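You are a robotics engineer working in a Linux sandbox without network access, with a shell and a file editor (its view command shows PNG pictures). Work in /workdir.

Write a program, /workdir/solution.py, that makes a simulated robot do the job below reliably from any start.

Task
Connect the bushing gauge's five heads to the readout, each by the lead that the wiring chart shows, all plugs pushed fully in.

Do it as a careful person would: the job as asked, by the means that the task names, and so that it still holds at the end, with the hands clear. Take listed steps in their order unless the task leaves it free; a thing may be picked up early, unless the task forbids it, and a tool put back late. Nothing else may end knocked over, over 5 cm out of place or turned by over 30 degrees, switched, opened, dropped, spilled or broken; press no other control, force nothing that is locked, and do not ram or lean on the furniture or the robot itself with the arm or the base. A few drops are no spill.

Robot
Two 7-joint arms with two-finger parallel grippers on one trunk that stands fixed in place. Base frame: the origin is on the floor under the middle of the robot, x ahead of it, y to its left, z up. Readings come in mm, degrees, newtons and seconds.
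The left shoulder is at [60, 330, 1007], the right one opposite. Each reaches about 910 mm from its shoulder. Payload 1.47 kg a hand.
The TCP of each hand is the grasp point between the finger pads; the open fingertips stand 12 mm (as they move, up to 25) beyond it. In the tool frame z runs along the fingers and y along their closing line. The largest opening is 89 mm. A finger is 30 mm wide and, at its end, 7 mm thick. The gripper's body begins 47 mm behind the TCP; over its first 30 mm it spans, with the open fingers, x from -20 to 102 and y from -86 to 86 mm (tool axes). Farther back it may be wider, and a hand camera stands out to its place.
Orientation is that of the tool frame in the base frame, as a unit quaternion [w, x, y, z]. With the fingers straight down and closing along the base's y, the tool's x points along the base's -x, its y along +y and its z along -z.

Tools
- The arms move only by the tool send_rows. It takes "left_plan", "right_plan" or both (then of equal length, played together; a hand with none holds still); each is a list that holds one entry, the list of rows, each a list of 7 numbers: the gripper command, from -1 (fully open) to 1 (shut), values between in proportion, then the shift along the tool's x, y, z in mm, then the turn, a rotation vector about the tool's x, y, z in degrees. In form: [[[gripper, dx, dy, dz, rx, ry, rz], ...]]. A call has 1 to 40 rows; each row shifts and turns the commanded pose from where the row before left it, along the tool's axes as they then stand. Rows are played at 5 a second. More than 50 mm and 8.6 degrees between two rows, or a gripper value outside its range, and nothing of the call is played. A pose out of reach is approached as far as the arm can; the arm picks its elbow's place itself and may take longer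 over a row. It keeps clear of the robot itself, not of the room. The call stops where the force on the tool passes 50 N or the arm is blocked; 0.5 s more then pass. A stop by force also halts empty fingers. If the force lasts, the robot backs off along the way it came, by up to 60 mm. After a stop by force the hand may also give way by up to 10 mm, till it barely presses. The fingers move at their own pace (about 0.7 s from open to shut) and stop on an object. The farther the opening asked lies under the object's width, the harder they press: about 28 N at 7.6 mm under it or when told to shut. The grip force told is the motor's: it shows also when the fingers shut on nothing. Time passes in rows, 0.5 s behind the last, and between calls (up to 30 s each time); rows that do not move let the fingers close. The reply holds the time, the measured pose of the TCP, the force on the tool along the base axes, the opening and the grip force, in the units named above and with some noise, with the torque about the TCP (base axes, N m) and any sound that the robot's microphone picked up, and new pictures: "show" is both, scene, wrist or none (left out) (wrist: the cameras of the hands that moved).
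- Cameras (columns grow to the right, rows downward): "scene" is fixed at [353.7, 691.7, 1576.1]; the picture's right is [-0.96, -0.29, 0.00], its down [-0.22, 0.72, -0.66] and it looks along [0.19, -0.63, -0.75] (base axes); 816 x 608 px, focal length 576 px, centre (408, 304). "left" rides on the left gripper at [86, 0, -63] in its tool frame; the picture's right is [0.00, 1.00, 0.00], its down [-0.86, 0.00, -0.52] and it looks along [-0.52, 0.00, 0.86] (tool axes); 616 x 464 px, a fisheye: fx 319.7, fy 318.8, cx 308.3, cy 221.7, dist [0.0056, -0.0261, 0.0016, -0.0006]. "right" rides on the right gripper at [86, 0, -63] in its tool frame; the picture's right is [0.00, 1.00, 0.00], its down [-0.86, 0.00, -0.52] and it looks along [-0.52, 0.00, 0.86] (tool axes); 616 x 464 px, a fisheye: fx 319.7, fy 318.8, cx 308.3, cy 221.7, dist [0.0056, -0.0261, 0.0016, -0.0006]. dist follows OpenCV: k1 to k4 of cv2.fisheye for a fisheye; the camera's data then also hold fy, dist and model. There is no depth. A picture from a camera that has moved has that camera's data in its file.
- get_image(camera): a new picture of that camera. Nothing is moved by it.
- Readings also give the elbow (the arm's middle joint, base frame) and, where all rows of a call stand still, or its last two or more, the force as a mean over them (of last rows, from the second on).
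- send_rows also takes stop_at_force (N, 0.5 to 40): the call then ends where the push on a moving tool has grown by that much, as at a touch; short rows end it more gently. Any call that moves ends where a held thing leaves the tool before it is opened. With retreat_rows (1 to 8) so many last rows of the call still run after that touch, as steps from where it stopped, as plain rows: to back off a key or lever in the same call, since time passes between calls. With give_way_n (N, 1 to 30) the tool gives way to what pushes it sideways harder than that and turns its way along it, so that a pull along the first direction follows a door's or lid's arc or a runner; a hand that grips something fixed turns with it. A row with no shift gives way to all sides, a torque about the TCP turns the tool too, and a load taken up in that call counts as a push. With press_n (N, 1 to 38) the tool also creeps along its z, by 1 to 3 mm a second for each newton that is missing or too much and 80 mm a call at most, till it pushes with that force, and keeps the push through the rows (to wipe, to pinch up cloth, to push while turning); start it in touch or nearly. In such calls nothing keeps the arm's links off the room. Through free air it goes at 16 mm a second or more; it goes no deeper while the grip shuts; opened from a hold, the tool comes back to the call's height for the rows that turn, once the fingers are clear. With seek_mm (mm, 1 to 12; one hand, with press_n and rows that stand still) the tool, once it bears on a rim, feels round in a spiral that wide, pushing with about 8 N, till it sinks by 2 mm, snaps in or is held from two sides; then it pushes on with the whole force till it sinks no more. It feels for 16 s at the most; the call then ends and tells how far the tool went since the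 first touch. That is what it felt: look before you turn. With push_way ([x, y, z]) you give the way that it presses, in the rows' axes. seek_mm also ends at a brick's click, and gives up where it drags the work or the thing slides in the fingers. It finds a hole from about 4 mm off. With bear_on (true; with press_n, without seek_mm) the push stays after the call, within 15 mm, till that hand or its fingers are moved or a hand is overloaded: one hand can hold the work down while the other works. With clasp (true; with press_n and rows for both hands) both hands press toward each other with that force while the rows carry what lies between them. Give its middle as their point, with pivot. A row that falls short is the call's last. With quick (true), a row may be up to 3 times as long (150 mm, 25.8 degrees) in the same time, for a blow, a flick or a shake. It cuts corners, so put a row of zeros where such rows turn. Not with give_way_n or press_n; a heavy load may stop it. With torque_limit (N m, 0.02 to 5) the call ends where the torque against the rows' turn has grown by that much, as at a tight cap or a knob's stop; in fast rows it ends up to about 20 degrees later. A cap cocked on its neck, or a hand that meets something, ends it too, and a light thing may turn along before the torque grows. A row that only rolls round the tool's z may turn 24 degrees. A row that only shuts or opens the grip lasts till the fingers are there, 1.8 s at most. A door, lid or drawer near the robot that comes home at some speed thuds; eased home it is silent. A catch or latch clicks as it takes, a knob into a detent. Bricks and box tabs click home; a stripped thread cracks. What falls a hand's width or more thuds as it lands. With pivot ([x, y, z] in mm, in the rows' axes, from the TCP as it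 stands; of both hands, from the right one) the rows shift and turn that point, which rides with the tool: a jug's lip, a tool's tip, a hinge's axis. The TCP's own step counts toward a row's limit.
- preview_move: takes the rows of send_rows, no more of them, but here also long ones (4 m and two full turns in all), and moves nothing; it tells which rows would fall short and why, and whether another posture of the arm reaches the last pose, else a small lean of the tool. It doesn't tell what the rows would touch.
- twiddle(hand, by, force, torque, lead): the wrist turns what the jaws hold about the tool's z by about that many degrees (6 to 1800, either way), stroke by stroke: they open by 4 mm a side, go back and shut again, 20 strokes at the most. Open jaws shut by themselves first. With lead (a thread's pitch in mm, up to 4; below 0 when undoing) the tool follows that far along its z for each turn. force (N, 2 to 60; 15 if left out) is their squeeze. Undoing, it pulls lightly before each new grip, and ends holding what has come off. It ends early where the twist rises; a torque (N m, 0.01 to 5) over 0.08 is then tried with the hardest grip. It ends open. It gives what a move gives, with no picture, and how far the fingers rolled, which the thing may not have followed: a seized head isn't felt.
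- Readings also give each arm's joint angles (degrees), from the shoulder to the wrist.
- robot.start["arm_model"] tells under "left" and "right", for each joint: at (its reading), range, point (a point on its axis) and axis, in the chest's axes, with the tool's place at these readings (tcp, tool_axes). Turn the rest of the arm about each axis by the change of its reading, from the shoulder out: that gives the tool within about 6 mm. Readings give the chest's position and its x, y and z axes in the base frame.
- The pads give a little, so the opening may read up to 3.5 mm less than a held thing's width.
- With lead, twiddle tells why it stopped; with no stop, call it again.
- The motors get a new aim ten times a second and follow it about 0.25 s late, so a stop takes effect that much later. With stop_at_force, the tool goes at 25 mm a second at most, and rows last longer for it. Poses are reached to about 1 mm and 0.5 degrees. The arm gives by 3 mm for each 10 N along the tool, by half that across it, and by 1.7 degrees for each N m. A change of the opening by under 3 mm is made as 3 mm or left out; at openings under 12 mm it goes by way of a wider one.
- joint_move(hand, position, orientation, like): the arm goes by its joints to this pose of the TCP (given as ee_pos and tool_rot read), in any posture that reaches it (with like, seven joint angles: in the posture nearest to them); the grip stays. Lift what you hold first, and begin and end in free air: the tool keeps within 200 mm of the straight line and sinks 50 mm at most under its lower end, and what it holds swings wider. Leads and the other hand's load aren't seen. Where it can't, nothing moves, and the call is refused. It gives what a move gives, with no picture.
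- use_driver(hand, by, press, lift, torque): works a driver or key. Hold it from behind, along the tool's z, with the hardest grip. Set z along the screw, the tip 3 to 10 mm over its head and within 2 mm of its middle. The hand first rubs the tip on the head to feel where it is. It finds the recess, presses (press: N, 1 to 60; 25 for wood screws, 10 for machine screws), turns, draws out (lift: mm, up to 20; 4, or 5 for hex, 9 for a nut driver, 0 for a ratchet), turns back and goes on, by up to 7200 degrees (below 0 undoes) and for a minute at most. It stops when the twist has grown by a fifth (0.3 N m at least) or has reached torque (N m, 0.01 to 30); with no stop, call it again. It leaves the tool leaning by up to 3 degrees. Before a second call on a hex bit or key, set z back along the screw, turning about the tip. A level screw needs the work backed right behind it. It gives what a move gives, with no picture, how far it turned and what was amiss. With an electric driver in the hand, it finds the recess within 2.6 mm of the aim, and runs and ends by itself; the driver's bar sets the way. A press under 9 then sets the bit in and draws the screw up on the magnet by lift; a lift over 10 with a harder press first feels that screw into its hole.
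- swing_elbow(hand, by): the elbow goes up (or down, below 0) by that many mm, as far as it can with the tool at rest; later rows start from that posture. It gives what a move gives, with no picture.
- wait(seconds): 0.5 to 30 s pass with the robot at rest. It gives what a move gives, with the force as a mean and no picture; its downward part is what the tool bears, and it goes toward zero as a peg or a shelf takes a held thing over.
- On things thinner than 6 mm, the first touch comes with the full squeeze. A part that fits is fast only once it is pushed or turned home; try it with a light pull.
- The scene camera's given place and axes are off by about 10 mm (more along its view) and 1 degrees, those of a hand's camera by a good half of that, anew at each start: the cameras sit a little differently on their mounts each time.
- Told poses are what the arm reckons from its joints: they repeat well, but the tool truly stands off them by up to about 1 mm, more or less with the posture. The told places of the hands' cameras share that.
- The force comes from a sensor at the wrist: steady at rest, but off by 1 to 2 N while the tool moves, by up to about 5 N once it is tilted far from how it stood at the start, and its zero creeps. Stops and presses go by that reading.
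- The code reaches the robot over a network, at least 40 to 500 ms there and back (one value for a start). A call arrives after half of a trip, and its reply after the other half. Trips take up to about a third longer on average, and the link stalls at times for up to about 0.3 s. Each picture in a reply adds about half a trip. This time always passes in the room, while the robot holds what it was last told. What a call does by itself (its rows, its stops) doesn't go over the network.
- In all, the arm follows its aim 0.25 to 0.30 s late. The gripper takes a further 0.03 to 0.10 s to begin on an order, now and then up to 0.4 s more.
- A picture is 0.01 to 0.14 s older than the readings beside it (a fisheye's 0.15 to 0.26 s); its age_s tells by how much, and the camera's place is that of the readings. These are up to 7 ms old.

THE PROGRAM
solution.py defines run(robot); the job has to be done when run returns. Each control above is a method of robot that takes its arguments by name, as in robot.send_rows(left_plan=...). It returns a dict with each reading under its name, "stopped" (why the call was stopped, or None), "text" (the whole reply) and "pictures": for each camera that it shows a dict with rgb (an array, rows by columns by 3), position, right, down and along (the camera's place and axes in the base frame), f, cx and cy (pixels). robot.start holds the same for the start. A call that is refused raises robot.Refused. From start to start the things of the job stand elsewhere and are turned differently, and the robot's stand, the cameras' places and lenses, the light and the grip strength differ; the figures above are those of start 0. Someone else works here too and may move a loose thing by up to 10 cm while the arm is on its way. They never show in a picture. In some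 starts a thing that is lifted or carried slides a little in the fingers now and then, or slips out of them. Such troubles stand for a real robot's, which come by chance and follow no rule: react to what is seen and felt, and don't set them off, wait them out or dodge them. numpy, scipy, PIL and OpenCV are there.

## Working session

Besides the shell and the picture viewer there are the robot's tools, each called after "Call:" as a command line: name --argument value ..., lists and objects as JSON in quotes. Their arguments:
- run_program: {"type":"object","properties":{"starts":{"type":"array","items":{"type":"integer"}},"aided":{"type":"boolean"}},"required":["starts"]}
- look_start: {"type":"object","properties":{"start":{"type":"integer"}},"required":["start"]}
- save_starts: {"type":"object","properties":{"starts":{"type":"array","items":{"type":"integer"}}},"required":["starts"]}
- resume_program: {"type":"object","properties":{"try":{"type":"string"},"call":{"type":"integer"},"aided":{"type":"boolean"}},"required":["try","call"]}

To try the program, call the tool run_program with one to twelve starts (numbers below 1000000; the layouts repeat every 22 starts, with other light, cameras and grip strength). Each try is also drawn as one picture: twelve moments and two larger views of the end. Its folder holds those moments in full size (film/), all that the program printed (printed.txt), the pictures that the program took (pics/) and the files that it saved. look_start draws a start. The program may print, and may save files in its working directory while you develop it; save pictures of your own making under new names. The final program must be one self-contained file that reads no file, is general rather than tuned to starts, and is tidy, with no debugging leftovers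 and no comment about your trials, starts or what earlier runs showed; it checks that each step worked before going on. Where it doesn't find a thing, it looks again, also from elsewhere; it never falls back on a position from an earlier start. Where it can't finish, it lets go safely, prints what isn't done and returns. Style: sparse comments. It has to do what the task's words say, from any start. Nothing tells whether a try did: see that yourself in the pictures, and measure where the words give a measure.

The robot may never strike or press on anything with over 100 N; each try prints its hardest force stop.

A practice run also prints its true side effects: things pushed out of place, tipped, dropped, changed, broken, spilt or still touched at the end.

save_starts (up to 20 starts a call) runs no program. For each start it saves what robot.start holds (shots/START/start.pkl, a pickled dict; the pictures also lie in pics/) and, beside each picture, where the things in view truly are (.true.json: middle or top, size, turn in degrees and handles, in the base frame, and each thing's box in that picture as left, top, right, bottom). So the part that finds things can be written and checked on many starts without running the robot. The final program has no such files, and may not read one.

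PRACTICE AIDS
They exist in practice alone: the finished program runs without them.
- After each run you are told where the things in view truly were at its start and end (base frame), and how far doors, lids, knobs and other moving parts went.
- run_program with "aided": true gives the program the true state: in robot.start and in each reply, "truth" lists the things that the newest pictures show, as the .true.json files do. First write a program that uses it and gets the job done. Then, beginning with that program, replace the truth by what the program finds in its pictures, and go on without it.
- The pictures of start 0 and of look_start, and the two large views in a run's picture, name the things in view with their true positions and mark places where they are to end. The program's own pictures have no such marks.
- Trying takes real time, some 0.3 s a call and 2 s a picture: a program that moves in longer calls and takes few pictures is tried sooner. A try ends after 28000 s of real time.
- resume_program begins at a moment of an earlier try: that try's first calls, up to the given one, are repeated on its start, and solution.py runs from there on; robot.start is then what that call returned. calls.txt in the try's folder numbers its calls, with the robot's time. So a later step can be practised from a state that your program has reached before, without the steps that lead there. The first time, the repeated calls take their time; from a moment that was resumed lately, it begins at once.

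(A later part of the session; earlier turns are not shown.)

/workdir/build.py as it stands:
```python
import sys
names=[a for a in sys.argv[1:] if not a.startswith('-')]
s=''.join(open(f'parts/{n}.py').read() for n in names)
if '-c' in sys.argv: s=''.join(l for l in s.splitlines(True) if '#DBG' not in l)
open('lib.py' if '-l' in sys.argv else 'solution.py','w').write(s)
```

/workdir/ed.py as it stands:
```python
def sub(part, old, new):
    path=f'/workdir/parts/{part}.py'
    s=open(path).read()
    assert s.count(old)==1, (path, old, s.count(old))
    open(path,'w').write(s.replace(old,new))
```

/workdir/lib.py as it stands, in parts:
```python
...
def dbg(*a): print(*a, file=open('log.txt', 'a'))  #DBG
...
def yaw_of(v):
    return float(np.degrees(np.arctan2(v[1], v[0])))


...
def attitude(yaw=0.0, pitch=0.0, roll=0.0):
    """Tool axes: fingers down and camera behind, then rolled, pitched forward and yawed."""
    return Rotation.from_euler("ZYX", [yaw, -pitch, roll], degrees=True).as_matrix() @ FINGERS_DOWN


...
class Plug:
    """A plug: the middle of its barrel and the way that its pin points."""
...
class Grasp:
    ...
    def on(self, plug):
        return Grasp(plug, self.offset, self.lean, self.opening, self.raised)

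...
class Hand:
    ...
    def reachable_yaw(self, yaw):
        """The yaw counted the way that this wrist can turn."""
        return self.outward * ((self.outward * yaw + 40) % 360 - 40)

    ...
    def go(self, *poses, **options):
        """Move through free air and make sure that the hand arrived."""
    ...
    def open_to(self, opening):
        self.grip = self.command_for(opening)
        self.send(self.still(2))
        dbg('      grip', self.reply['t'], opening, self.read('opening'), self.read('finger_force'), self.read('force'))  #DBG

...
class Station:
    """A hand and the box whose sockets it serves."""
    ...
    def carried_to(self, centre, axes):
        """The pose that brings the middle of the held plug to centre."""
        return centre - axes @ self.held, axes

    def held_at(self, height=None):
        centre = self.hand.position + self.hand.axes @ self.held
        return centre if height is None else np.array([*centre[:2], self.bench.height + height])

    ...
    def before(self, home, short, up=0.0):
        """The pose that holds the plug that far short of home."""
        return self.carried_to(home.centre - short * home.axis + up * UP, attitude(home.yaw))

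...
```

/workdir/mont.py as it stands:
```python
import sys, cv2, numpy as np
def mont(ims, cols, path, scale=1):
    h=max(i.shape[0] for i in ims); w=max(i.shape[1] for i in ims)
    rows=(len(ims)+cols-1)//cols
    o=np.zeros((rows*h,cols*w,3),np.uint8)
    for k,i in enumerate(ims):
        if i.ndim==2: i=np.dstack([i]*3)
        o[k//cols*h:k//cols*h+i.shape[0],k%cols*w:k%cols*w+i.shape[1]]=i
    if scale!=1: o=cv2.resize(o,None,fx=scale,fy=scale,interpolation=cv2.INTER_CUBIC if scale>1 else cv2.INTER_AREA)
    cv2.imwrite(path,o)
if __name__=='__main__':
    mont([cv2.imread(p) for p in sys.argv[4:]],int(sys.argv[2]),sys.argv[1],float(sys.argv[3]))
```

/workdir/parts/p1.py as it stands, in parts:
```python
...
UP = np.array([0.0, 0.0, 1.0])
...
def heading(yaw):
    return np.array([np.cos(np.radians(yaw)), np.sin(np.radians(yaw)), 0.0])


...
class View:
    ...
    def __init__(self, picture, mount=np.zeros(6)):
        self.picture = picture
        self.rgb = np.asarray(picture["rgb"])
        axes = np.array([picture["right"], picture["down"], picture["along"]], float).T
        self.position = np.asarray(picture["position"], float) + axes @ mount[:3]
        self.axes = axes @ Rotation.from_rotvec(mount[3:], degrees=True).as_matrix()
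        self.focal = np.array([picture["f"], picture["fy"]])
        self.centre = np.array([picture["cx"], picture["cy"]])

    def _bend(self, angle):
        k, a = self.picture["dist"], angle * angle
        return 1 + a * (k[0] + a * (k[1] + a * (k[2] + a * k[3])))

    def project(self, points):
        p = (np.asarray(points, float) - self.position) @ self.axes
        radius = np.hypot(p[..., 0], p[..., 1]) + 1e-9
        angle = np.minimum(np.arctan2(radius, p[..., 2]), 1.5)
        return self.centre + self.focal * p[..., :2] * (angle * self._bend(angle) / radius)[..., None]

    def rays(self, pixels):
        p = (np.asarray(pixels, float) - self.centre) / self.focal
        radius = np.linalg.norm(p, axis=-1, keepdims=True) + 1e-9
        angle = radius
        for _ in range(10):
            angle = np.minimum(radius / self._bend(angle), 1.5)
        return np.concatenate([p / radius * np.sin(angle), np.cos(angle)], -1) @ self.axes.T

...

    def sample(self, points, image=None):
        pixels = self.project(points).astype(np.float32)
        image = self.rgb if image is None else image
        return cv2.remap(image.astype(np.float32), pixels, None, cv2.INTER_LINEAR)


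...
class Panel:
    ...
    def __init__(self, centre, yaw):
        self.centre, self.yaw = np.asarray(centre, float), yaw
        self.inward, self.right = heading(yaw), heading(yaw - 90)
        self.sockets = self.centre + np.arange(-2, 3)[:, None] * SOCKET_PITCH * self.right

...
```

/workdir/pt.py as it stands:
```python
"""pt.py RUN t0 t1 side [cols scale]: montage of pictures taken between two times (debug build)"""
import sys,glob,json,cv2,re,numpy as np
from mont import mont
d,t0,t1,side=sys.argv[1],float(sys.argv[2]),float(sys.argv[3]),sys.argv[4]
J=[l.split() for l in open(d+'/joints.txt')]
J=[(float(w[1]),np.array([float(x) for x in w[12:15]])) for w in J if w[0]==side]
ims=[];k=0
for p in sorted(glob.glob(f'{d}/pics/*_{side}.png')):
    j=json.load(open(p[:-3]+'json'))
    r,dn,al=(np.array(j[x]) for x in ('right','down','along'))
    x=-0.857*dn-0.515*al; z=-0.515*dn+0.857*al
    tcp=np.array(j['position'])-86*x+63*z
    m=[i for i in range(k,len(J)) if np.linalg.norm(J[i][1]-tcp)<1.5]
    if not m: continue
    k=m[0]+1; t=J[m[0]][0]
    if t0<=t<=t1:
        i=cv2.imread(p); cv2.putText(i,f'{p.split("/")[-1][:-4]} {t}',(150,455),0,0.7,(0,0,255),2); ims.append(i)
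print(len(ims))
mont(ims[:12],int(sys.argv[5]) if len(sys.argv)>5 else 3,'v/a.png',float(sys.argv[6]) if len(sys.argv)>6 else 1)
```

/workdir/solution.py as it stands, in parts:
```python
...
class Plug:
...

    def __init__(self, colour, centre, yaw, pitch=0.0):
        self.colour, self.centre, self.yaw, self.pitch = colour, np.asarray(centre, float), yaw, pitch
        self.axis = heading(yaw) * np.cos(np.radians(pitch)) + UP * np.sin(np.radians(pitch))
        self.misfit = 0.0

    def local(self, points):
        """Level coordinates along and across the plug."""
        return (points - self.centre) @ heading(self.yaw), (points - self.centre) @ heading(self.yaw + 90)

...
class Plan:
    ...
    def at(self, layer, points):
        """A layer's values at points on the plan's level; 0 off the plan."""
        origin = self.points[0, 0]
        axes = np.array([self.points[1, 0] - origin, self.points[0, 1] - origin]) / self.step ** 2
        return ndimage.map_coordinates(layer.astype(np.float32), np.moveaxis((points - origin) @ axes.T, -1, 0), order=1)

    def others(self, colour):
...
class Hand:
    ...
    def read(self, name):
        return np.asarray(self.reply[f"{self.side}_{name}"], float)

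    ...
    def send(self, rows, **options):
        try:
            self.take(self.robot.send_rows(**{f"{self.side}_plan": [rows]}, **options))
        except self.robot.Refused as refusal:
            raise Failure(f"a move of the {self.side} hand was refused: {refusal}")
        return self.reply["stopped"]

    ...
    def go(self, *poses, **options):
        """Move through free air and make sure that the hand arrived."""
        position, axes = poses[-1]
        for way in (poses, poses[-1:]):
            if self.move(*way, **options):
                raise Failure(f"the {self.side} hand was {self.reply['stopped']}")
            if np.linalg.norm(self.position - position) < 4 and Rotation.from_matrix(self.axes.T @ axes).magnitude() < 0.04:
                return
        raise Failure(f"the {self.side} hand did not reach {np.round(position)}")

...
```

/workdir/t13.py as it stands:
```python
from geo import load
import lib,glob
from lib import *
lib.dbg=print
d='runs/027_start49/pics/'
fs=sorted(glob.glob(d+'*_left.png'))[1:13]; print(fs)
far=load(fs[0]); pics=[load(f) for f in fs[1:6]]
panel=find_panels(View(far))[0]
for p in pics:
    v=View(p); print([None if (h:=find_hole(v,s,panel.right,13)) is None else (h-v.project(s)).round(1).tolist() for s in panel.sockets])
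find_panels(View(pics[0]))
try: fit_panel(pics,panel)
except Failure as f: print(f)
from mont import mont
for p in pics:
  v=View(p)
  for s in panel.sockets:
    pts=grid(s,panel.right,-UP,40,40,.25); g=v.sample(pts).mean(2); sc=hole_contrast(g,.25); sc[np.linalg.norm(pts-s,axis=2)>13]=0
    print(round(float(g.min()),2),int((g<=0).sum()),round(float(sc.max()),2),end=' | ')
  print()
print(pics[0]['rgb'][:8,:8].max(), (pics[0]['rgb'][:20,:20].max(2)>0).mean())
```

```bash
cd /workdir && python - <<'E'
from ed import sub
s=open('parts/p1.py').read()
a=s.index('    def rays(self'); b=s.index('    def sample(')
s=s[:a]+s[b:]
open('parts/p1.py','w').write(s)
sub('p1','''    def _bend(self, angle):
        k, a = self.picture["dist"], angle * angle
        return 1 + a * (k[0] + a * (k[1] + a * (k[2] + a * k[3])))

''','')
sub('p1','''        return self.centre + self.focal * p[..., :2] * (angle * self._bend(angle) / radius)[..., None]
''','''        k, a = self.picture["dist"], angle * angle
        bent = angle * (1 + a * (k[0] + a * (k[1] + a * (k[2] + a * k[3]))))
        return self.centre + self.focal * p[..., :2] * (bent / radius)[..., None]
''')
sub('p1','''    def sample(self, points, image=None):
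        pixels = self.project(points).astype(np.float32)
        image = self.rgb if image is None else image
        return cv2.remap(image.astype(np.float32), pixels, None, cv2.INTER_LINEAR)
''','''    def sample(self, points):
        return cv2.remap(self.rgb, self.project(points).astype(np.float32), None, cv2.INTER_LINEAR)
''')
sub('p1','''self.rgb = np.asarray(picture["rgb"])''','''self.rgb = np.ascontiguousarray(picture["rgb"], np.float32)''')
sub('p2','''    def __init__(self, colour, centre, yaw, pitch=0.0):
        self.colour, self.centre, self.yaw, self.pitch = colour, np.asarray(centre, float), yaw, pitch
        self.axis = heading(yaw) * np.cos(np.radians(pitch)) + UP * np.sin(np.radians(pitch))
''','''    def __init__(self, colour, centre, yaw):
        self.colour, self.centre, self.yaw = colour, np.asarray(centre, float), yaw
        self.axis = heading(yaw)
''')
sub('p2','''(points - self.centre) @ heading(self.yaw), (points''','''(points - self.centre) @ self.axis, (points''')
sub('p2','''        return ndimage.map_coordinates(layer.astype(np.float32), np.moveaxis((points - origin) @ axes.T, -1, 0), order=1)
''','''        cells = np.moveaxis((points - origin) @ axes.T, -1, 0)
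        return ndimage.map_coordinates(layer.astype(np.float32), cells, order=1)
''')
sub('p4','''            if np.linalg.norm(self.position - position) < 4 and Rotation.from_matrix(self.axes.T @ axes).magnitude() < 0.04:
''','''            askew = np.degrees(Rotation.from_matrix(self.axes.T @ axes).magnitude())
            if np.linalg.norm(self.position - position) < 4 and askew < 2.3:
''')
sub('p4','''was refused: {refusal}")''','''was refused: {refusal}") from refusal''')
E
grep -n "\.sample(" parts/p*.py | cut -c1-150; ./mk -c; awk 'length>120{print FILENAME": "FNR": "length}' solution.py; python t13.py | head -8 | tail -2; sed -n '/^class Hand/,/^def first_success/p' solution.py | sed -n '1,30p;95,135p'
```

```text
parts/p1.py:130:        score = hole_contrast(view.sample(points).mean(2), 0.7)
parts/p1.py:161:    grey = view.sample(points).mean(2)
parts/p2.py:115:        self.rgb = view.sample(self.points)
parts/p3.py:14:        ink = lettering(view.sample(grid(socket + 20 * UP, panel.right, -UP, 41, 12.5, 0.25)).mean(2))
parts/p3.py:73:    rgb = view.sample(grid(view.position + 500 * along, -right, -down, 1500, 900, 1.0))
[None, None, None, None, None]
   row 1.2 [674.4 158.7 779.7] 2.0
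class Hand:
    """One arm with its gripper and camera."""

    CAMERA = np.array([86.0, 0.0, -63.0])
    LOOKING_DOWN = [-55, 25, 85, 112, -25, 70, -137]  # postures that keep the wrist well bent
    LOOKING_AHEAD = [-45, 45, 80, 125, -80, 55, -100]
    PARKED = {"left": (500.0, 400.0, 980.0), "right": (500.0, -260.0, 980.0)}  # a wall stands close on the right

    def __init__(self, robot, side):
        self.robot, self.side = robot, side
        self.outward = 1 if side == "left" else -1
        self.mount = np.zeros(6)
        self.take(robot.start)
        self.grip = self.command_for(self.read("opening"))

    def read(self, name):
        return np.asarray(self.reply[f"{self.side}_{name}"], float)

    def take(self, reply):
        self.reply = reply
        self.position = self.read("ee_pos")
        self.axes = Rotation.from_quat(np.roll(self.read("tool_rot"), -1)).as_matrix()

    @staticmethod
    def command_for(opening):
        return float(np.clip(1 - 2 * opening / MAX_OPENING, -1, 1))

    def reachable_yaw(self, yaw):
        """The yaw counted the way that this wrist can turn."""
        return self.outward * ((self.outward * yaw + 40) % 360 - 40)

    def camera_at(self, position, yaw, pitch=0.0):
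        axes = attitude(yaw, pitch)
        return position - axes @ self.CAMERA, axes

    def open_to(self, opening):
        self.grip = self.command_for(opening)
        self.send(self.still(2))

    def rise(self, height):
        """Go straight up clear of the sockets, then on up to that height within easy reach."""
        x, y, z = self.position
        if z < height:
            clear = np.clip(BENCH_HEIGHT + 120, z, height)
            self.move((np.array([x, y, clear]), self.axes), (np.array([min(x, 580), y, height]), self.axes))

    def swing_to(self, position, axes, posture):
        """Move by the joints to a pose, in the posture nearest to the given one. Returns whether it arrived."""
        turn = np.roll(Rotation.from_matrix(axes).as_quat(), 1)
        try:
            self.take(self.robot.joint_move(hand=self.side, position=position.tolist(), orientation=turn.tolist(),
                                            like=posture))
        except self.robot.Refused:
            return False
        return not self.reply["stopped"]

    def reset_at(self, position, axes, posture=LOOKING_DOWN):
        """Go as near as it can to a pose high above the bench, and stand there with the elbow out."""
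        self.rise(BENCH_HEIGHT + 220)
        if not self.swing_to(position, axes, posture):
            self.move((position, axes))
            self.swing_to(self.position, self.axes, posture)

    def park(self):
        self.reset_at(np.array(self.PARKED[self.side]), attitude(10 * self.outward))


# ---------------------------------------------------------------- one box and its hand

def first_success(action, choices):
```

```bash
cd /workdir && cat > parts/x5.py <<'E'


_n = {"plug": 0, "pick": 0}
_plug_in, _pick, _run = Station.plug_in, Station.pick_up, run
def plug_in(self, home):
    _n["plug"] += 1
    n, hand = _n["plug"], self.hand
    if n == _n["drop"]:
        dbg('   FAILED inject drop')
        start = self.carried_to(self.held_at(self.CARRY_HEIGHT), hand.axes)
        end = self.before(home, 36, 45)
        f = _n["share"]
        yaw = hand.reachable_yaw(yaw_of(hand.axes[:, 1]) - 90)
        hand.go(start, (start[0] + f * (end[0] - start[0]), attitude(yaw * (1 - f))), step=20)
        hand.open_to(20); hand.open_to(0)
    if n == _n["slide"]:
        dbg('   FAILED inject slide'); self.held = self.held - [0, 0, 3]
    return _plug_in(self, home)
Station.plug_in = plug_in
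def pick_up(self, grasp, clutter):
    _n["pick"] += 1
    if _n["pick"] == _n["moved"]:
        dbg('   FAILED inject moved late'); p = grasp.plug; grasp = grasp.on(Plug(p.colour, p.centre + [-20, 25, 0], p.yaw))
    return _pick(self, grasp, clutter)
Station.pick_up = pick_up
def run(robot):
    rng = np.random.default_rng(int(robot.start["pictures"]["left"]["rgb"].sum()))
    _n["drop"], _n["slide"], _n["moved"] = rng.permutation(10)[:3] + 1
    _n["share"] = rng.uniform()
    _run(robot)
E
./mk; python build.py p1 p2 p2b p3 p4 p5 p6 x5
```

```text
(no output)
```

Call:
run_program --starts '[1,4,6,10,13,20]'

```text
start 1: the program ran to its end; ended at 756 s after 350 calls; force stops 0; side effects: none; picture: runs/032_start1/film.png
truly, at the start (base frame, mm): yellow lead middle [564.0, 23.0, 743.0]; yellow plug middle [606.0, 314.0, 746.0], turned 169.0 degrees; yellow plug middle [521.0, -268.0, 746.0], turned 7.0 degrees; red lead middle [450.0, 158.0, 743.0]; red plug middle [468.0, 452.0, 746.0], turned -7.0 degrees; red plug middle [434.0, -136.0, 746.0], turned 177.0 degrees; blue lead middle [568.0, 144.0, 743.0]; blue plug middle [559.0, 438.0, 746.0], turned 0.0 degrees; blue plug middle [566.0, -149.0, 746.0], turned 177.0 degrees; white lead middle [488.0, 23.0, 743.0]; white plug middle [523.0, 309.0, 746.0], turned -171.0 degrees; white plug middle [435.0, -262.0, 746.0], turned -9.0 degrees; green lead middle [477.0, 62.0, 743.0]; green plug middle [472.0, 354.0, 746.0], turned 176.0 degrees; green plug middle [482.0, -231.0, 746.0], turned -4.0 degrees; master bushing middle [728.0, 260.0, 831.0], turned -90.0 degrees
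truly, at the end (base frame, mm): yellow lead middle [510.0, 165.0, 756.0]; yellow plug middle [610.0, 303.0, 747.0], turned 132.0 degrees; yellow plug middle [625.0, -15.0, 780.0], turned -115.0 degrees; red lead middle [512.0, 99.0, 760.0]; red plug middle [624.0, 304.0, 779.0], turned -85.0 degrees; red plug middle [625.0, -105.0, 780.0], turned -91.0 degrees; blue lead middle [512.0, 189.0, 754.0]; blue plug middle [625.0, 260.0, 780.0], turned -87.0 degrees; blue plug middle [624.0, 30.0, 780.0], turned -80.0 degrees; white lead middle [501.0, 36.0, 755.0]; white plug middle [625.0, 214.0, 780.0], turned 42.0 degrees; white plug middle [625.0, -150.0, 780.0], turned 89.0 degrees; green lead middle [484.0, 56.0, 754.0]; green plug middle [625.0, 170.0, 780.0], turned -57.0 degrees; green plug middle [625.0, -60.0, 780.0], turned -95.0 degrees; master bushing middle [728.0, 260.0, 831.0], turned -90.0 degrees
Trying again: the red plug has slid in the fingers.
Trying again: the white plug has moved.
Trying again: the yellow plug is not where it was seen.
Trying again: the fingers missed the yellow cord.
Trying again: the yellow plug is not where it was seen.
Trying again: the yellow plug is not where it was seen.
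Trying again: the yellow plug is not where it was seen.
Trying again: the yellow plug is not where it was seen.
Trying again: the yellow plug is not where it was seen.
Trying again: the yellow plug is not where it was seen.
Not plugged in: the yellow lead at the gauge.

start 4: the program ran to its end; ended at 930 s after 384 calls; force stops 0; side effects: none; picture: runs/032_start4/film.png
truly, at the start (base frame, mm): yellow lead middle [549.0, -2.0, 743.0]; yellow plug middle [563.0, 292.0, 746.0], turned 175.0 degrees; yellow plug middle [534.0, -297.0, 746.0], turned 1.0 degrees; red lead middle [383.0, 105.0, 743.0]; red plug middle [388.0, 400.0, 746.0], turned 66.0 degrees; red plug middle [378.0, -190.0, 746.0], turned 1.0 degrees; blue lead middle [534.0, 140.0, 743.0]; blue plug middle [544.0, 434.0, 746.0], turned -1.0 degrees; blue plug middle [524.0, -155.0, 746.0], turned 178.0 degrees; white lead middle [473.0, 129.0, 743.0]; white plug middle [477.0, 423.0, 746.0], turned 179.0 degrees; white plug middle [470.0, -166.0, 746.0], turned 0.0 degrees; green lead middle [435.0, 28.0, 743.0]; green plug middle [441.0, 323.0, 746.0], turned 178.0 degrees; green plug middle [431.0, -266.0, 746.0], turned 0.0 degrees; master bushing middle [678.0, 260.0, 831.0], turned -90.0 degrees
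truly, at the end (base frame, mm): yellow lead middle [457.0, 145.0, 755.0]; yellow plug middle [575.0, 350.0, 780.0], turned -85.0 degrees; yellow plug middle [575.0, -15.0, 780.0], turned 98.0 degrees; red lead middle [461.0, 97.0, 760.0]; red plug middle [575.0, 304.0, 780.0], turned -87.0 degrees; red plug middle [575.0, -105.0, 780.0], turned -100.0 degrees; blue lead middle [492.0, 197.0, 760.0]; blue plug middle [575.0, 260.0, 780.0], turned -90.0 degrees; blue plug middle [575.0, 30.0, 780.0], turned -94.0 degrees; white lead middle [475.0, 67.0, 755.0]; white plug middle [575.0, 215.0, 780.0], turned -83.0 degrees; white plug middle [575.0, -150.0, 780.0], turned -91.0 degrees; green lead middle [433.0, 55.0, 752.0]; green plug middle [573.0, 170.0, 779.0], turned -67.0 degrees; green plug middle [575.0, -60.0, 780.0], turned 97.0 degrees; master bushing middle [678.0, 260.0, 831.0], turned -90.0 degrees
Trying again: the green plug has slid in the fingers.
Trying again: the yellow plug is not where it was seen.
Trying again: the yellow plug is not where it was seen.
Trying again: the white plug has moved.
Trying again: the fingers missed the yellow cord.
All five leads are connected.

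start 6: the program ran to its end; ended at 676 s after 297 calls; force stops 0; side effects: none; picture: runs/032_start6/film.png
truly, at the start (base frame, mm): yellow lead middle [591.0, 50.0, 743.0]; yellow plug middle [579.0, 340.0, 746.0], turned -175.0 degrees; yellow plug middle [606.0, -241.0, 746.0], turned 12.0 degrees; red lead middle [552.0, 189.0, 743.0]; red plug middle [530.0, 482.0, 746.0], turned -176.0 degrees; red plug middle [577.0, -105.0, 746.0], turned 6.0 degrees; blue lead middle [668.0, -18.0, 743.0]; blue plug middle [609.0, 265.0, 746.0], turned 28.0 degrees; blue plug middle [688.0, -312.0, 746.0], turned -177.0 degrees; white lead middle [653.0, 226.0, 743.0]; white plug middle [653.0, 521.0, 746.0], turned 180.0 degrees; white plug middle [656.0, -69.0, 746.0], turned 1.0 degrees; green lead middle [595.0, 44.0, 744.0]; green plug middle [476.0, 308.0, 746.0], turned -145.0 degrees; green plug middle [651.0, -242.0, 746.0], turned 10.0 degrees; master bushing middle [778.0, 260.0, 831.0], turned -90.0 degrees
truly, at the end (base frame, mm): yellow lead middle [572.0, 136.0, 757.0]; yellow plug middle [675.0, 350.0, 780.0], turned 90.0 degrees; yellow plug middle [675.0, -15.0, 780.0], turned 89.0 degrees; red lead middle [562.0, 102.0, 757.0]; red plug middle [675.0, 305.0, 780.0], turned -63.0 degrees; red plug middle [675.0, -105.0, 779.0], turned -107.0 degrees; blue lead middle [569.0, 90.0, 758.0]; blue plug middle [675.0, 260.0, 780.0], turned -89.0 degrees; blue plug middle [675.0, 30.0, 780.0], turned -89.0 degrees; white lead middle [610.0, 69.0, 755.0]; white plug middle [675.0, 215.0, 780.0], turned -90.0 degrees; white plug middle [675.0, -150.0, 780.0], turned -84.0 degrees; green lead middle [558.0, 19.0, 759.0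]; green plug middle [675.0, 170.0, 780.0], turned 85.0 degrees; green plug middle [675.0, -60.0, 780.0], turned -104.0 degrees; master bushing middle [778.0, 260.0, 831.0], turned -90.0 degrees
Trying again: the blue plug has moved.
Trying again: the yellow plug has slid in the fingers.
All five leads are connected.

start 10: the program ran to its end; ended at 952 s after 449 calls; force stops 0; side effects: none; picture: runs/032_start10/film.png
truly, at the start (base frame, mm): yellow lead middle [472.0, -199.0, 743.0]; yellow plug middle [484.0, 96.0, 746.0], turned 175.0 degrees; yellow plug middle [461.0, -493.0, 746.0], turned 8.0 degrees; red lead middle [434.0, -53.0, 743.0]; red plug middle [426.0, 242.0, 746.0], turned 19.0 degrees; red plug middle [442.0, -348.0, 746.0], turned 5.0 degrees; blue lead middle [571.0, -141.0, 744.0]; blue plug middle [603.0, 152.0, 746.0], turned 175.0 degrees; blue plug middle [553.0, -435.0, 746.0], turned 3.0 degrees; white lead middle [542.0, -6.0, 743.0]; white plug middle [563.0, 286.0, 746.0], turned 175.0 degrees; white plug middle [512.0, -297.0, 746.0], turned -4.0 degrees; green lead middle [539.0, -33.0, 743.0]; green plug middle [474.0, 252.0, 746.0], turned -170.0 degrees; green plug middle [608.0, -317.0, 746.0], turned 19.0 degrees; master bushing middle [728.0, 110.0, 831.0], turned -90.0 degrees
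truly, at the end (base frame, mm): yellow lead middle [512.0, 15.0, 756.0]; yellow plug middle [625.0, 200.0, 780.0], turned -89.0 degrees; yellow plug middle [625.0, -165.0, 780.0], turned 80.0 degrees; red lead middle [506.0, -95.0, 764.0]; red plug middle [559.0, 70.0, 757.0], turned 127.0 degrees; red plug middle [625.0, -255.0, 780.0], turned -111.0 degrees; blue lead middle [497.0, -44.0, 754.0]; blue plug middle [624.0, 109.0, 779.0], turned 84.0 degrees; blue plug middle [625.0, -120.0, 780.0], turned 95.0 degrees; white lead middle [502.0, -108.0, 755.0]; white plug middle [624.0, 65.0, 779.0], turned 39.0 degrees; white plug middle [625.0, -300.0, 780.0], turned -91.0 degrees; green lead middle [564.0, -38.0, 768.0]; green plug middle [625.0, 20.0, 780.0], turned -90.0 degrees; green plug middle [624.0, -209.0, 780.0], turned 93.0 degrees; master bushing middle [728.0, 110.0, 831.0], turned -90.0 degrees
Trying again: the green plug has slid in the fingers.
Trying again: the grip on the green plug is not firm.
Trying again: the green plug has moved.
Trying again: the green plug has moved.
Trying again: the red plug has moved.
Trying again: the red plug has moved.
Trying again: the red plug has moved.
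Trying again: the red plug has moved.
Trying again: the red plug has moved.
Trying again: the red plug has moved.
Not plugged in: the red lead at the gauge.

start 13: the program ran to its end; ended at 643 s after 289 calls; force stops 0; side effects: none; picture: runs/032_start13/film.png
truly, at the start (base frame, mm): yellow lead middle [603.0, -36.0, 743.0]; yellow plug middle [609.0, 259.0, 746.0], turned -179.0 degrees; yellow plug middle [596.0, -330.0, 746.0], turned -1.0 degrees; red lead middle [494.0, 121.0, 743.0]; red plug middle [516.0, 415.0, 746.0], turned 63.0 degrees; red plug middle [473.0, -173.0, 746.0], turned -2.0 degrees; blue lead middle [648.0, 87.0, 743.0]; blue plug middle [681.0, 380.0, 746.0], turned -6.0 degrees; blue plug middle [614.0, -206.0, 746.0], turned 173.0 degrees; white lead middle [584.0, 120.0, 743.0]; white plug middle [601.0, 413.0, 746.0], turned 175.0 degrees; white plug middle [573.0, -172.0, 746.0], turned 6.0 degrees; green lead middle [553.0, 10.0, 744.0]; green plug middle [573.0, 301.0, 746.0], turned 3.0 degrees; green plug middle [547.0, -277.0, 746.0], turned -164.0 degrees
truly, at the end (base frame, mm): yellow lead middle [555.0, 101.0, 757.0]; yellow plug middle [675.0, 300.0, 780.0], turned -88.0 degrees; yellow plug middle [675.0, -65.0, 780.0], turned -140.0 degrees; red lead middle [561.0, 48.0, 764.0]; red plug middle [675.0, 255.0, 780.0], turned -88.0 degrees; red plug middle [675.0, -155.0, 780.0], turned -107.0 degrees; blue lead middle [569.0, 92.0, 761.0]; blue plug middle [675.0, 210.0, 780.0], turned -90.0 degrees; blue plug middle [675.0, -20.0, 780.0], turned -92.0 degrees; white lead middle [552.0, -2.0, 756.0]; white plug middle [675.0, 165.0, 780.0], turned -74.0 degrees; white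 plug middle [675.0, -200.0, 780.0], turned -90.0 degrees; green lead middle [531.0, 1.0, 757.0]; green plug middle [675.0, 120.0, 780.0], turned 88.0 degrees; green plug middle [675.0, -110.0, 780.0], turned -94.0 degrees; master bushing middle [778.0, 210.0, 831.0], turned -90.0 degrees
Trying again: the red plug has slid in the fingers.
Trying again: the red plug has moved.
All five leads are connected.

start 20: the program ran to its end; ended at 863 s after 350 calls; force stops 0; side effects: none; picture: runs/032_start20/film.png
truly, at the start (base frame, mm): yellow lead middle [576.0, -56.0, 743.0]; yellow plug middle [534.0, 234.0, 746.0], turned 0.0 degrees; yellow plug middle [617.0, -348.0, 746.0], turned -171.0 degrees; red lead middle [442.0, 57.0, 743.0]; red plug middle [447.0, 352.0, 746.0], turned 66.0 degrees; red plug middle [438.0, -237.0, 746.0], turned 1.0 degrees; blue lead middle [558.0, -117.0, 744.0]; blue plug middle [625.0, 168.0, 746.0], turned -20.0 degrees; blue plug middle [521.0, -408.0, 746.0], turned 173.0 degrees; white lead middle [505.0, 76.0, 743.0]; white plug middle [492.0, 370.0, 746.0], turned -178.0 degrees; white plug middle [520.0, -219.0, 746.0], turned 3.0 degrees; green lead middle [578.0, 52.0, 744.0]; green plug middle [594.0, 337.0, 746.0], turned 174.0 degrees; green plug middle [558.0, -226.0, 747.0], turned 11.0 degrees
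truly, at the end (base frame, mm): yellow lead middle [535.0, 41.0, 758.0]; yellow plug middle [625.0, 250.0, 780.0], turned -93.0 degrees; yellow plug middle [625.0, -115.0, 780.0], turned 86.0 degrees; red lead middle [513.0, 1.0, 757.0]; red plug middle [625.0, 205.0, 780.0], turned -86.0 degrees; red plug middle [625.0, -205.0, 780.0], turned 110.0 degrees; blue lead middle [488.0, 6.0, 759.0]; blue plug middle [625.0, 160.0, 780.0], turned -90.0 degrees; blue plug middle [625.0, -70.0, 780.0], turned -90.0 degrees; white lead middle [510.0, -45.0, 756.0]; white plug middle [625.0, 115.0, 780.0], turned -76.0 degrees; white plug middle [625.0, -250.0, 780.0], turned -94.0 degrees; green lead middle [548.0, -10.0, 757.0]; green plug middle [625.0, 70.0, 780.0], turned 87.0 degrees; green plug middle [625.0, -160.0, 780.0], turned -91.0 degrees; master bushing middle [728.0, 160.0, 831.0], turned -90.0 degrees
Trying again: the blue plug did not snap in.
Trying again: the yellow plug has moved.
Trying again: the red plug has slid in the fingers.
All five leads are connected.
```

```bash
cd /workdir && python check.py runs/032_start1 runs/032_start4 runs/032_start10 | cut -c1-330
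```

```text
##### runs/032_start1
r-blue 92.8 (566,-150,267) [FAILED inject slide] ft7.7 [seek 9.7 [1.3 4.3] True stopped in row 3 (right hand): it sank and bears again, or is held from two side]
r-yellow 152.1 (521,-270,262) ft5.6
g-yellow 193.5 (606,337,98) c2.4 o-8.0 l-20.0 r0.0 regrip ft6.2
g-green 253.9 (470,354,87) c2.3 o-8.0 l0.0 r4.6 regrip ft6.0
r-green 310.3 (482,-224,268) ft6.1
r-red 353.1 (435,-138,267) c2.1 o-8.0 l0.0 r4.6 regrip [FAILED inject drop] [FAILED the red plug has slid in the fingers]
r-red 401.8 (514,-147,289) ft6.4
r-white 442.7 (435,-263,264) [FAILED inject moved late] [close None] [FAILED the white plug has moved]
r-white 458.5 (435,-263,264) ft7.5
g-white 497.4 (520,311,79) ft7.6
g-blue 536.1 (560,494,95) ft6.6
g-red 575.8 (458,392,85) ft6.5 i:yNone i:r0. i:b0.1 i:w0.6 i:g0.5 i:yNone i:yNone i:y0.2 i:r0.2 i:b0.2 i:w0.5 i:g0.2
g-yellow 636.2 [FAILED the yellow plug is not where it was seen]
g-yellow 648.4 [tug yellow [609. 302. 747.] [479. 239. 747.] 102 [20. -0.  0.] [  9. -44.  -0.]] short3.5/w1.5 [FAILED the fingers missed the yellow cord]
g-yellow 678.7 [FAILED the yellow plug is not where it was seen]
g-yellow 688.3 [FAILED the yellow plug is not where it was seen]
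g-yellow 698.0 [FAILED the yellow plug is not where it was seen]
g-yellow 707.7 [FAILED the yellow plug is not where it was seen]
g-yellow 717.4 [FAILED the yellow plug is not where it was seen]
g-yellow 727.3 [FAILED the yellow plug is not where it was seen] i:r-0.7 i:b-0. i:w0.3 i:g0.4 i:y0.1 i:r0. i:b0.1 i:w0.3 i:g0.1
##### runs/032_start4
r-blue 103.4 (524,-154,268) c2.3 o-8.0 l2.5 r4.6 regrip ft8.2
r-yellow 165.4 (534,-296,267) ft8.4
r-green 212.2 (430,-266,269) ft8.3
r-red 266.6 (377,-189,269) ft7.7
g-green 309.5 (441,328,85) [FAILED inject drop] [FAILED the green plug has slid in the fingers]
g-green 348.7 (539,262,20) c2.2 o-8.0 l0.0 r4.6 regrip ft5.3
g-yellow 420.4 [tug yellow [583. 336. 747.] [520. 168. 747.] 36 [-16.   0.  -0.] [-44. -32.  -0.]] short4.3/w3.6
g-red 458.6 (385,374,82) [FAILED inject slide] ft7.1 [seek 5.3 [-0.8  4.8] False None]
g-yellow 520.3 [FAILED the yellow plug is not where it was seen]
g-yellow 534.1 [FAILED the yellow plug is not where it was seen]
g-white 547.8 (476,426,90) ft5.9
g-blue 593.7 (547,476,102) regrip ft6.4
r-white 658.4 (461,-155,270) [FAILED inject moved late] [close None] [FAILED the white plug has moved]
r-white 675.1 (461,-154,270) ft8.7
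g-yellow 718.3 ROLL ROLL ROLL ROLL [tug yellow [569. 345. 747.] [496. 186. 747.] 48 [-1.  0. -0.] [-35. -39.  -0.]] short4.0/w0.0 [FAILED the fingers missed the yellow cord]
g-yellow 825.9 ROLL (556,334,67) c4.0 o5 l-20.0 r0.0 regrip ft6.7 i:y0.5 i:r0.3 i:b1. i:w1.5 i:g-1.1 i:y0.4 i:r0.4 i:b0.4 i:w0.6 i:g0.4
##### runs/032_start10
r-green 94.1 (609,-317,288) c1.9 o-8.0 l17.5 r0.0 regrip ft9.6
g-blue 150.4 (602,152,85) c1.5 o-8.0 l-15.0 r0.0 regrip ft6.5
g-green 209.3 (476,225,108) [FAILED inject drop] [FAILED the green plug has slid in the fingers]
g-green 244.2 (586,72,344) c1.3 o0 l10.0 r0.0 regrip short3.7/w12.8 [FAILED the grip on the green plug is not firm]
g-green 285.2 (501,162,13) c2.2 o-8.0 l0.0 r4.6 [FAILED inject moved late] [close None] [FAILED the green plug has moved]
r-blue 302.2 (529,-231,290) c4.8 o19 l0.0 r4.6 regrip ft8.8
g-red 355.6 (427,242,91) ft7.2
r-yellow 399.3 (462,-493,268) [FAILED inject slide] ft9.7 [seek 9.6 [-1.5  3.3] True stopped in row 3 (right hand): it sank and bears again, or is held from two side]
g-yellow 453.7 (494,102,110) ft6.8
g-white 495.4 (562,287,87) ft6.3
r-red 538.4 (431,-272,280) ft8.6
r-white 579.1 (500,-294,265) ft9.0
g-green 617.7 [tug green [581. 152. 747.] [545.  56. 747.] 12 [9. 0. 0.] [-44.  -9.  -0.]] short-0.3/w3.1
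g-green 644.6 (562,135,37) c10.6 o-8.0 l-2.5 r4.6 [close hidden] regrip [close None] [close None] [FAILED the green plug has moved]
g-green 675.8 (524,158,351) c0.4 o-4 l0.0 r0.0 regrip ft5.7 i:y-2.7 i:rNone i:b-0.2 i:w0.7 i:g0.4 i:rNone i:rNone [push again yellow 2.7 False] i:y-0. i:rNone i:b-0.4 i:w0.6 i:g0.3 i:rNone i:rNone i:y-0.5 i:r-0.4 i:b-0. i:w0.3 i:g-0.6
g-red 780.2 (556,111,115) c2.7 o19 l0.0 r0.0 [close None] [FAILED the red plug has moved]
g-red 794.9 (556,111,115) c2.7 o19 l0.0 r0.0 [close None] [FAILED the red plug has moved]
g-red 809.7 [tug red [579.  94. 747.] [531.  47. 747.] 114 [-40.  -0.  -0.] [ 18. -41.  -0.]] short4.0/w2.4
g-red 842.6 (554,73,75) c2.4 o-8.0 l-5.0 r4.6 [close None] [FAILED the red plug has moved]
g-red 856.7 (554,70,75) c2.4 o-8.0 l-5.0 r4.6 [close None] [FAILED the red plug has moved]
g-red 871.0 [tug red [559.  67. 747.] [ 477. -121.  747.] 96 [26.  0.  0.] [  6. -61.  -0.]] short3.7/w3.6
g-red 904.6 (558,74,71) c2.6 o15 l-7.5 r0.0 [close None] [FAILED the red plug has moved]
g-red 919.2 (558,74,71) c2.6 o15 l-7.5 r0.0 [close None] [FAILED the red plug has moved] i:y-0.3 i:b-0.7 i:w-0.5 i:g0.1 i:y-0.2 i:r-0.5 i:b0. i:w0.1 i:g-0.5
```

```bash
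cd /workdir && python pt.py runs/032_start1 490 680 left 5 0.55
```

```text
21
```

View /workdir/v/a.png

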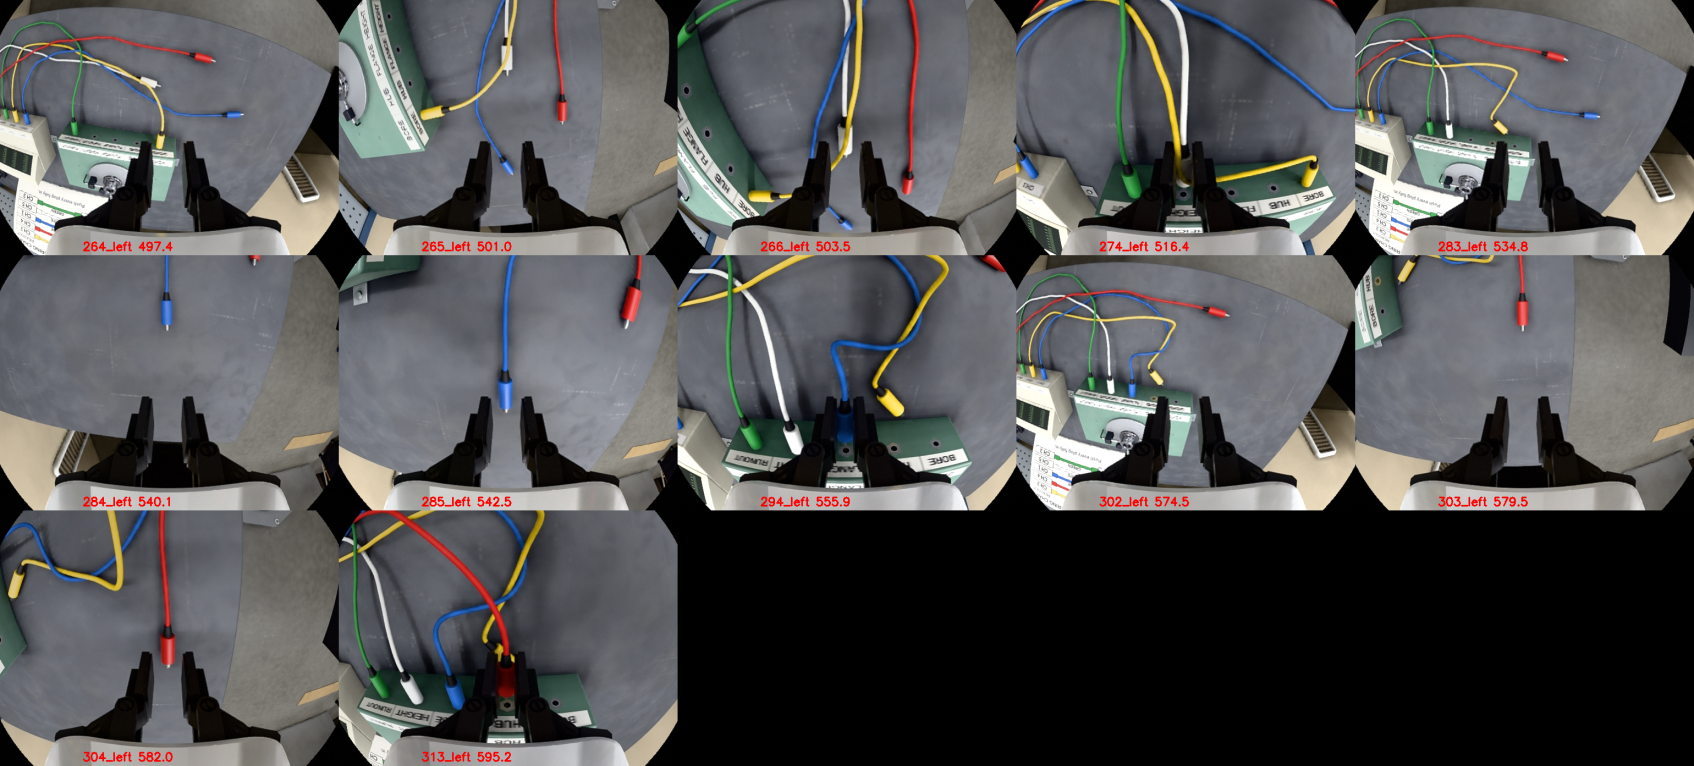

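```bash
cd /workdir && python pt.py runs/032_start10 615 880 left 6 0.46
```

```text
33
```

View /workdir/v/a.png

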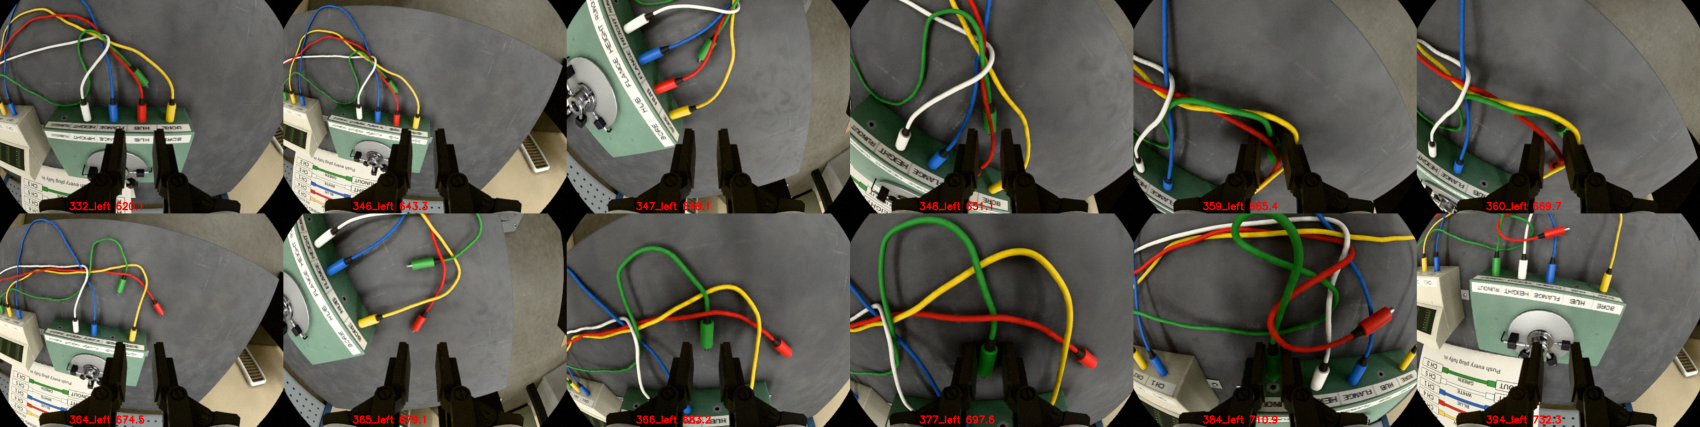

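```bash
cd /workdir && awk '/== gauge white 497/,/== gauge blue/' runs/032_start1/log.txt | grep -v -E "^      [a-z]+ \[" | cut -c1-110 | sed -n '3p;9,22p'; awk '/== gauge green 644/,/== gauge green 675/' runs/032_start10/log.txt | grep -v -E "^      [a-z]+ \[" | cut -c1-110 | sed -n '9,18p'; for d in runs/02[789]_*; do grep -h -B2 standoff $d/log.txt | grep -v -E "standoff|--" | awk 'NR%2==0' | sed -E 's/.*\] \[(.*)\] 1[23].*/\1/' ; done | python -c "
import sys,numpy as np
a=np.array([[float(x) for x in l.split()] for l in sys.stdin if len(l.split())==3]); n=np.linalg.norm(a,axis=1); print(len(n),np.percentile(n,[50,90,99,100]).round(1))"
```

```text
   grasp [520.3 310.7 746.7] 79 cost 0.0 off -8.0 lean 0.0 22.0 0.0
      mv l 509.7 [518.9 303.3 765.4] [ 0.   0.  -0.5] [-0.4  0.6  0.3] 22.4 -53.6  
      grip 510.9 0 12.8 27.7 [-0.1  0.8  0.4]
    grip short -0.3 12.8 [-0.1  0.8  0.4]
      mv l 515.0 [587.5 214.5 811.2] [ 0.5  2.8 -0.6] [0.  4.5 0. ] 12.8 -128.0  
      mv l 516.4 [593.5 214.5 799.2] [0.8 1.  0.8] [-1.4  5.6  0. ] 12.8 -127.9  
      mv l 517.8 [594.3 215.5 800. ] [ 0.  -0.2  0. ] [-1.2  5.3  0. ] 12.8 -127.9  
    standoff [-8.2  0.  18.5]
      mv l 522.6 [619.  214.4 799.2] [-11.5   0.9  -0.4] [-2.   2.5  1.1] 12.8 -130.1 stopped in row 21 (left 
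    first touch 7.6 [ 0.9 -0.4]
      mv l 525.3 [622.1 215.3 798.8] [-10.8  -0.2   0.1] [ 0.   1.4 -0.2] 12.8 -130.5 stopped in row 10 (left 
    push 12 3.8 [ 0.7 -0.3] [ 0.   1.4 -0.2] False
      mv l 528.8 [629.8 215.1 798.9] [-12.6   0.2  -0.5] [-0.7  1.6  0.1] 12.8 -131.4 stopped in row 15 (left 
    push 22 9.5 [ 0.9 -0.8] [-0.7  1.6  0.1] True
      grip 530.0 22.0 22.0 1.3 [-0.9  3.2  0.2]
      grip 657.2 0 12.8 27.6 [-0.3  0.1  0.4]
    grip short 0.0 12.8 [-0.3  0.1  0.4]
   regrip at [500.7 183.4 746.9] 37
      mv l 660.2 [494.3 178.6 778.2] [ 5.3 -0.8  2.6] [8.  0.  1.2] 12.8 -94.9  
      mv l 661.2 [494.3 178.6 778.2] [ 1.2  0.  -0.2] [ 9.2 -0.2  1.5] 12.8 -95.1  
      mv l 664.6 [495.5 178.6 764. ] [2.5 0.8 7.5] [ 3.4 -0.1  0.8] 12.8 -94.3 stopped in row 15 (left hand): 
      mv l 665.4 [498.  179.4 772.1] [ 0.1 -0.1 -0.4] [3.2 0.  0.6] 12.8 -94.3  
      grip 666.6 22.0 21.6 0.0 [3.5 0.2 1. ]
      mv l 668.0 [498.6 179.5 772.1] [-0.1  0.  -0.1] [3.4 0.3 0.9] 22.1 -94.6  
    close None
261 [0.5 0.9 1.3 4. ]
```

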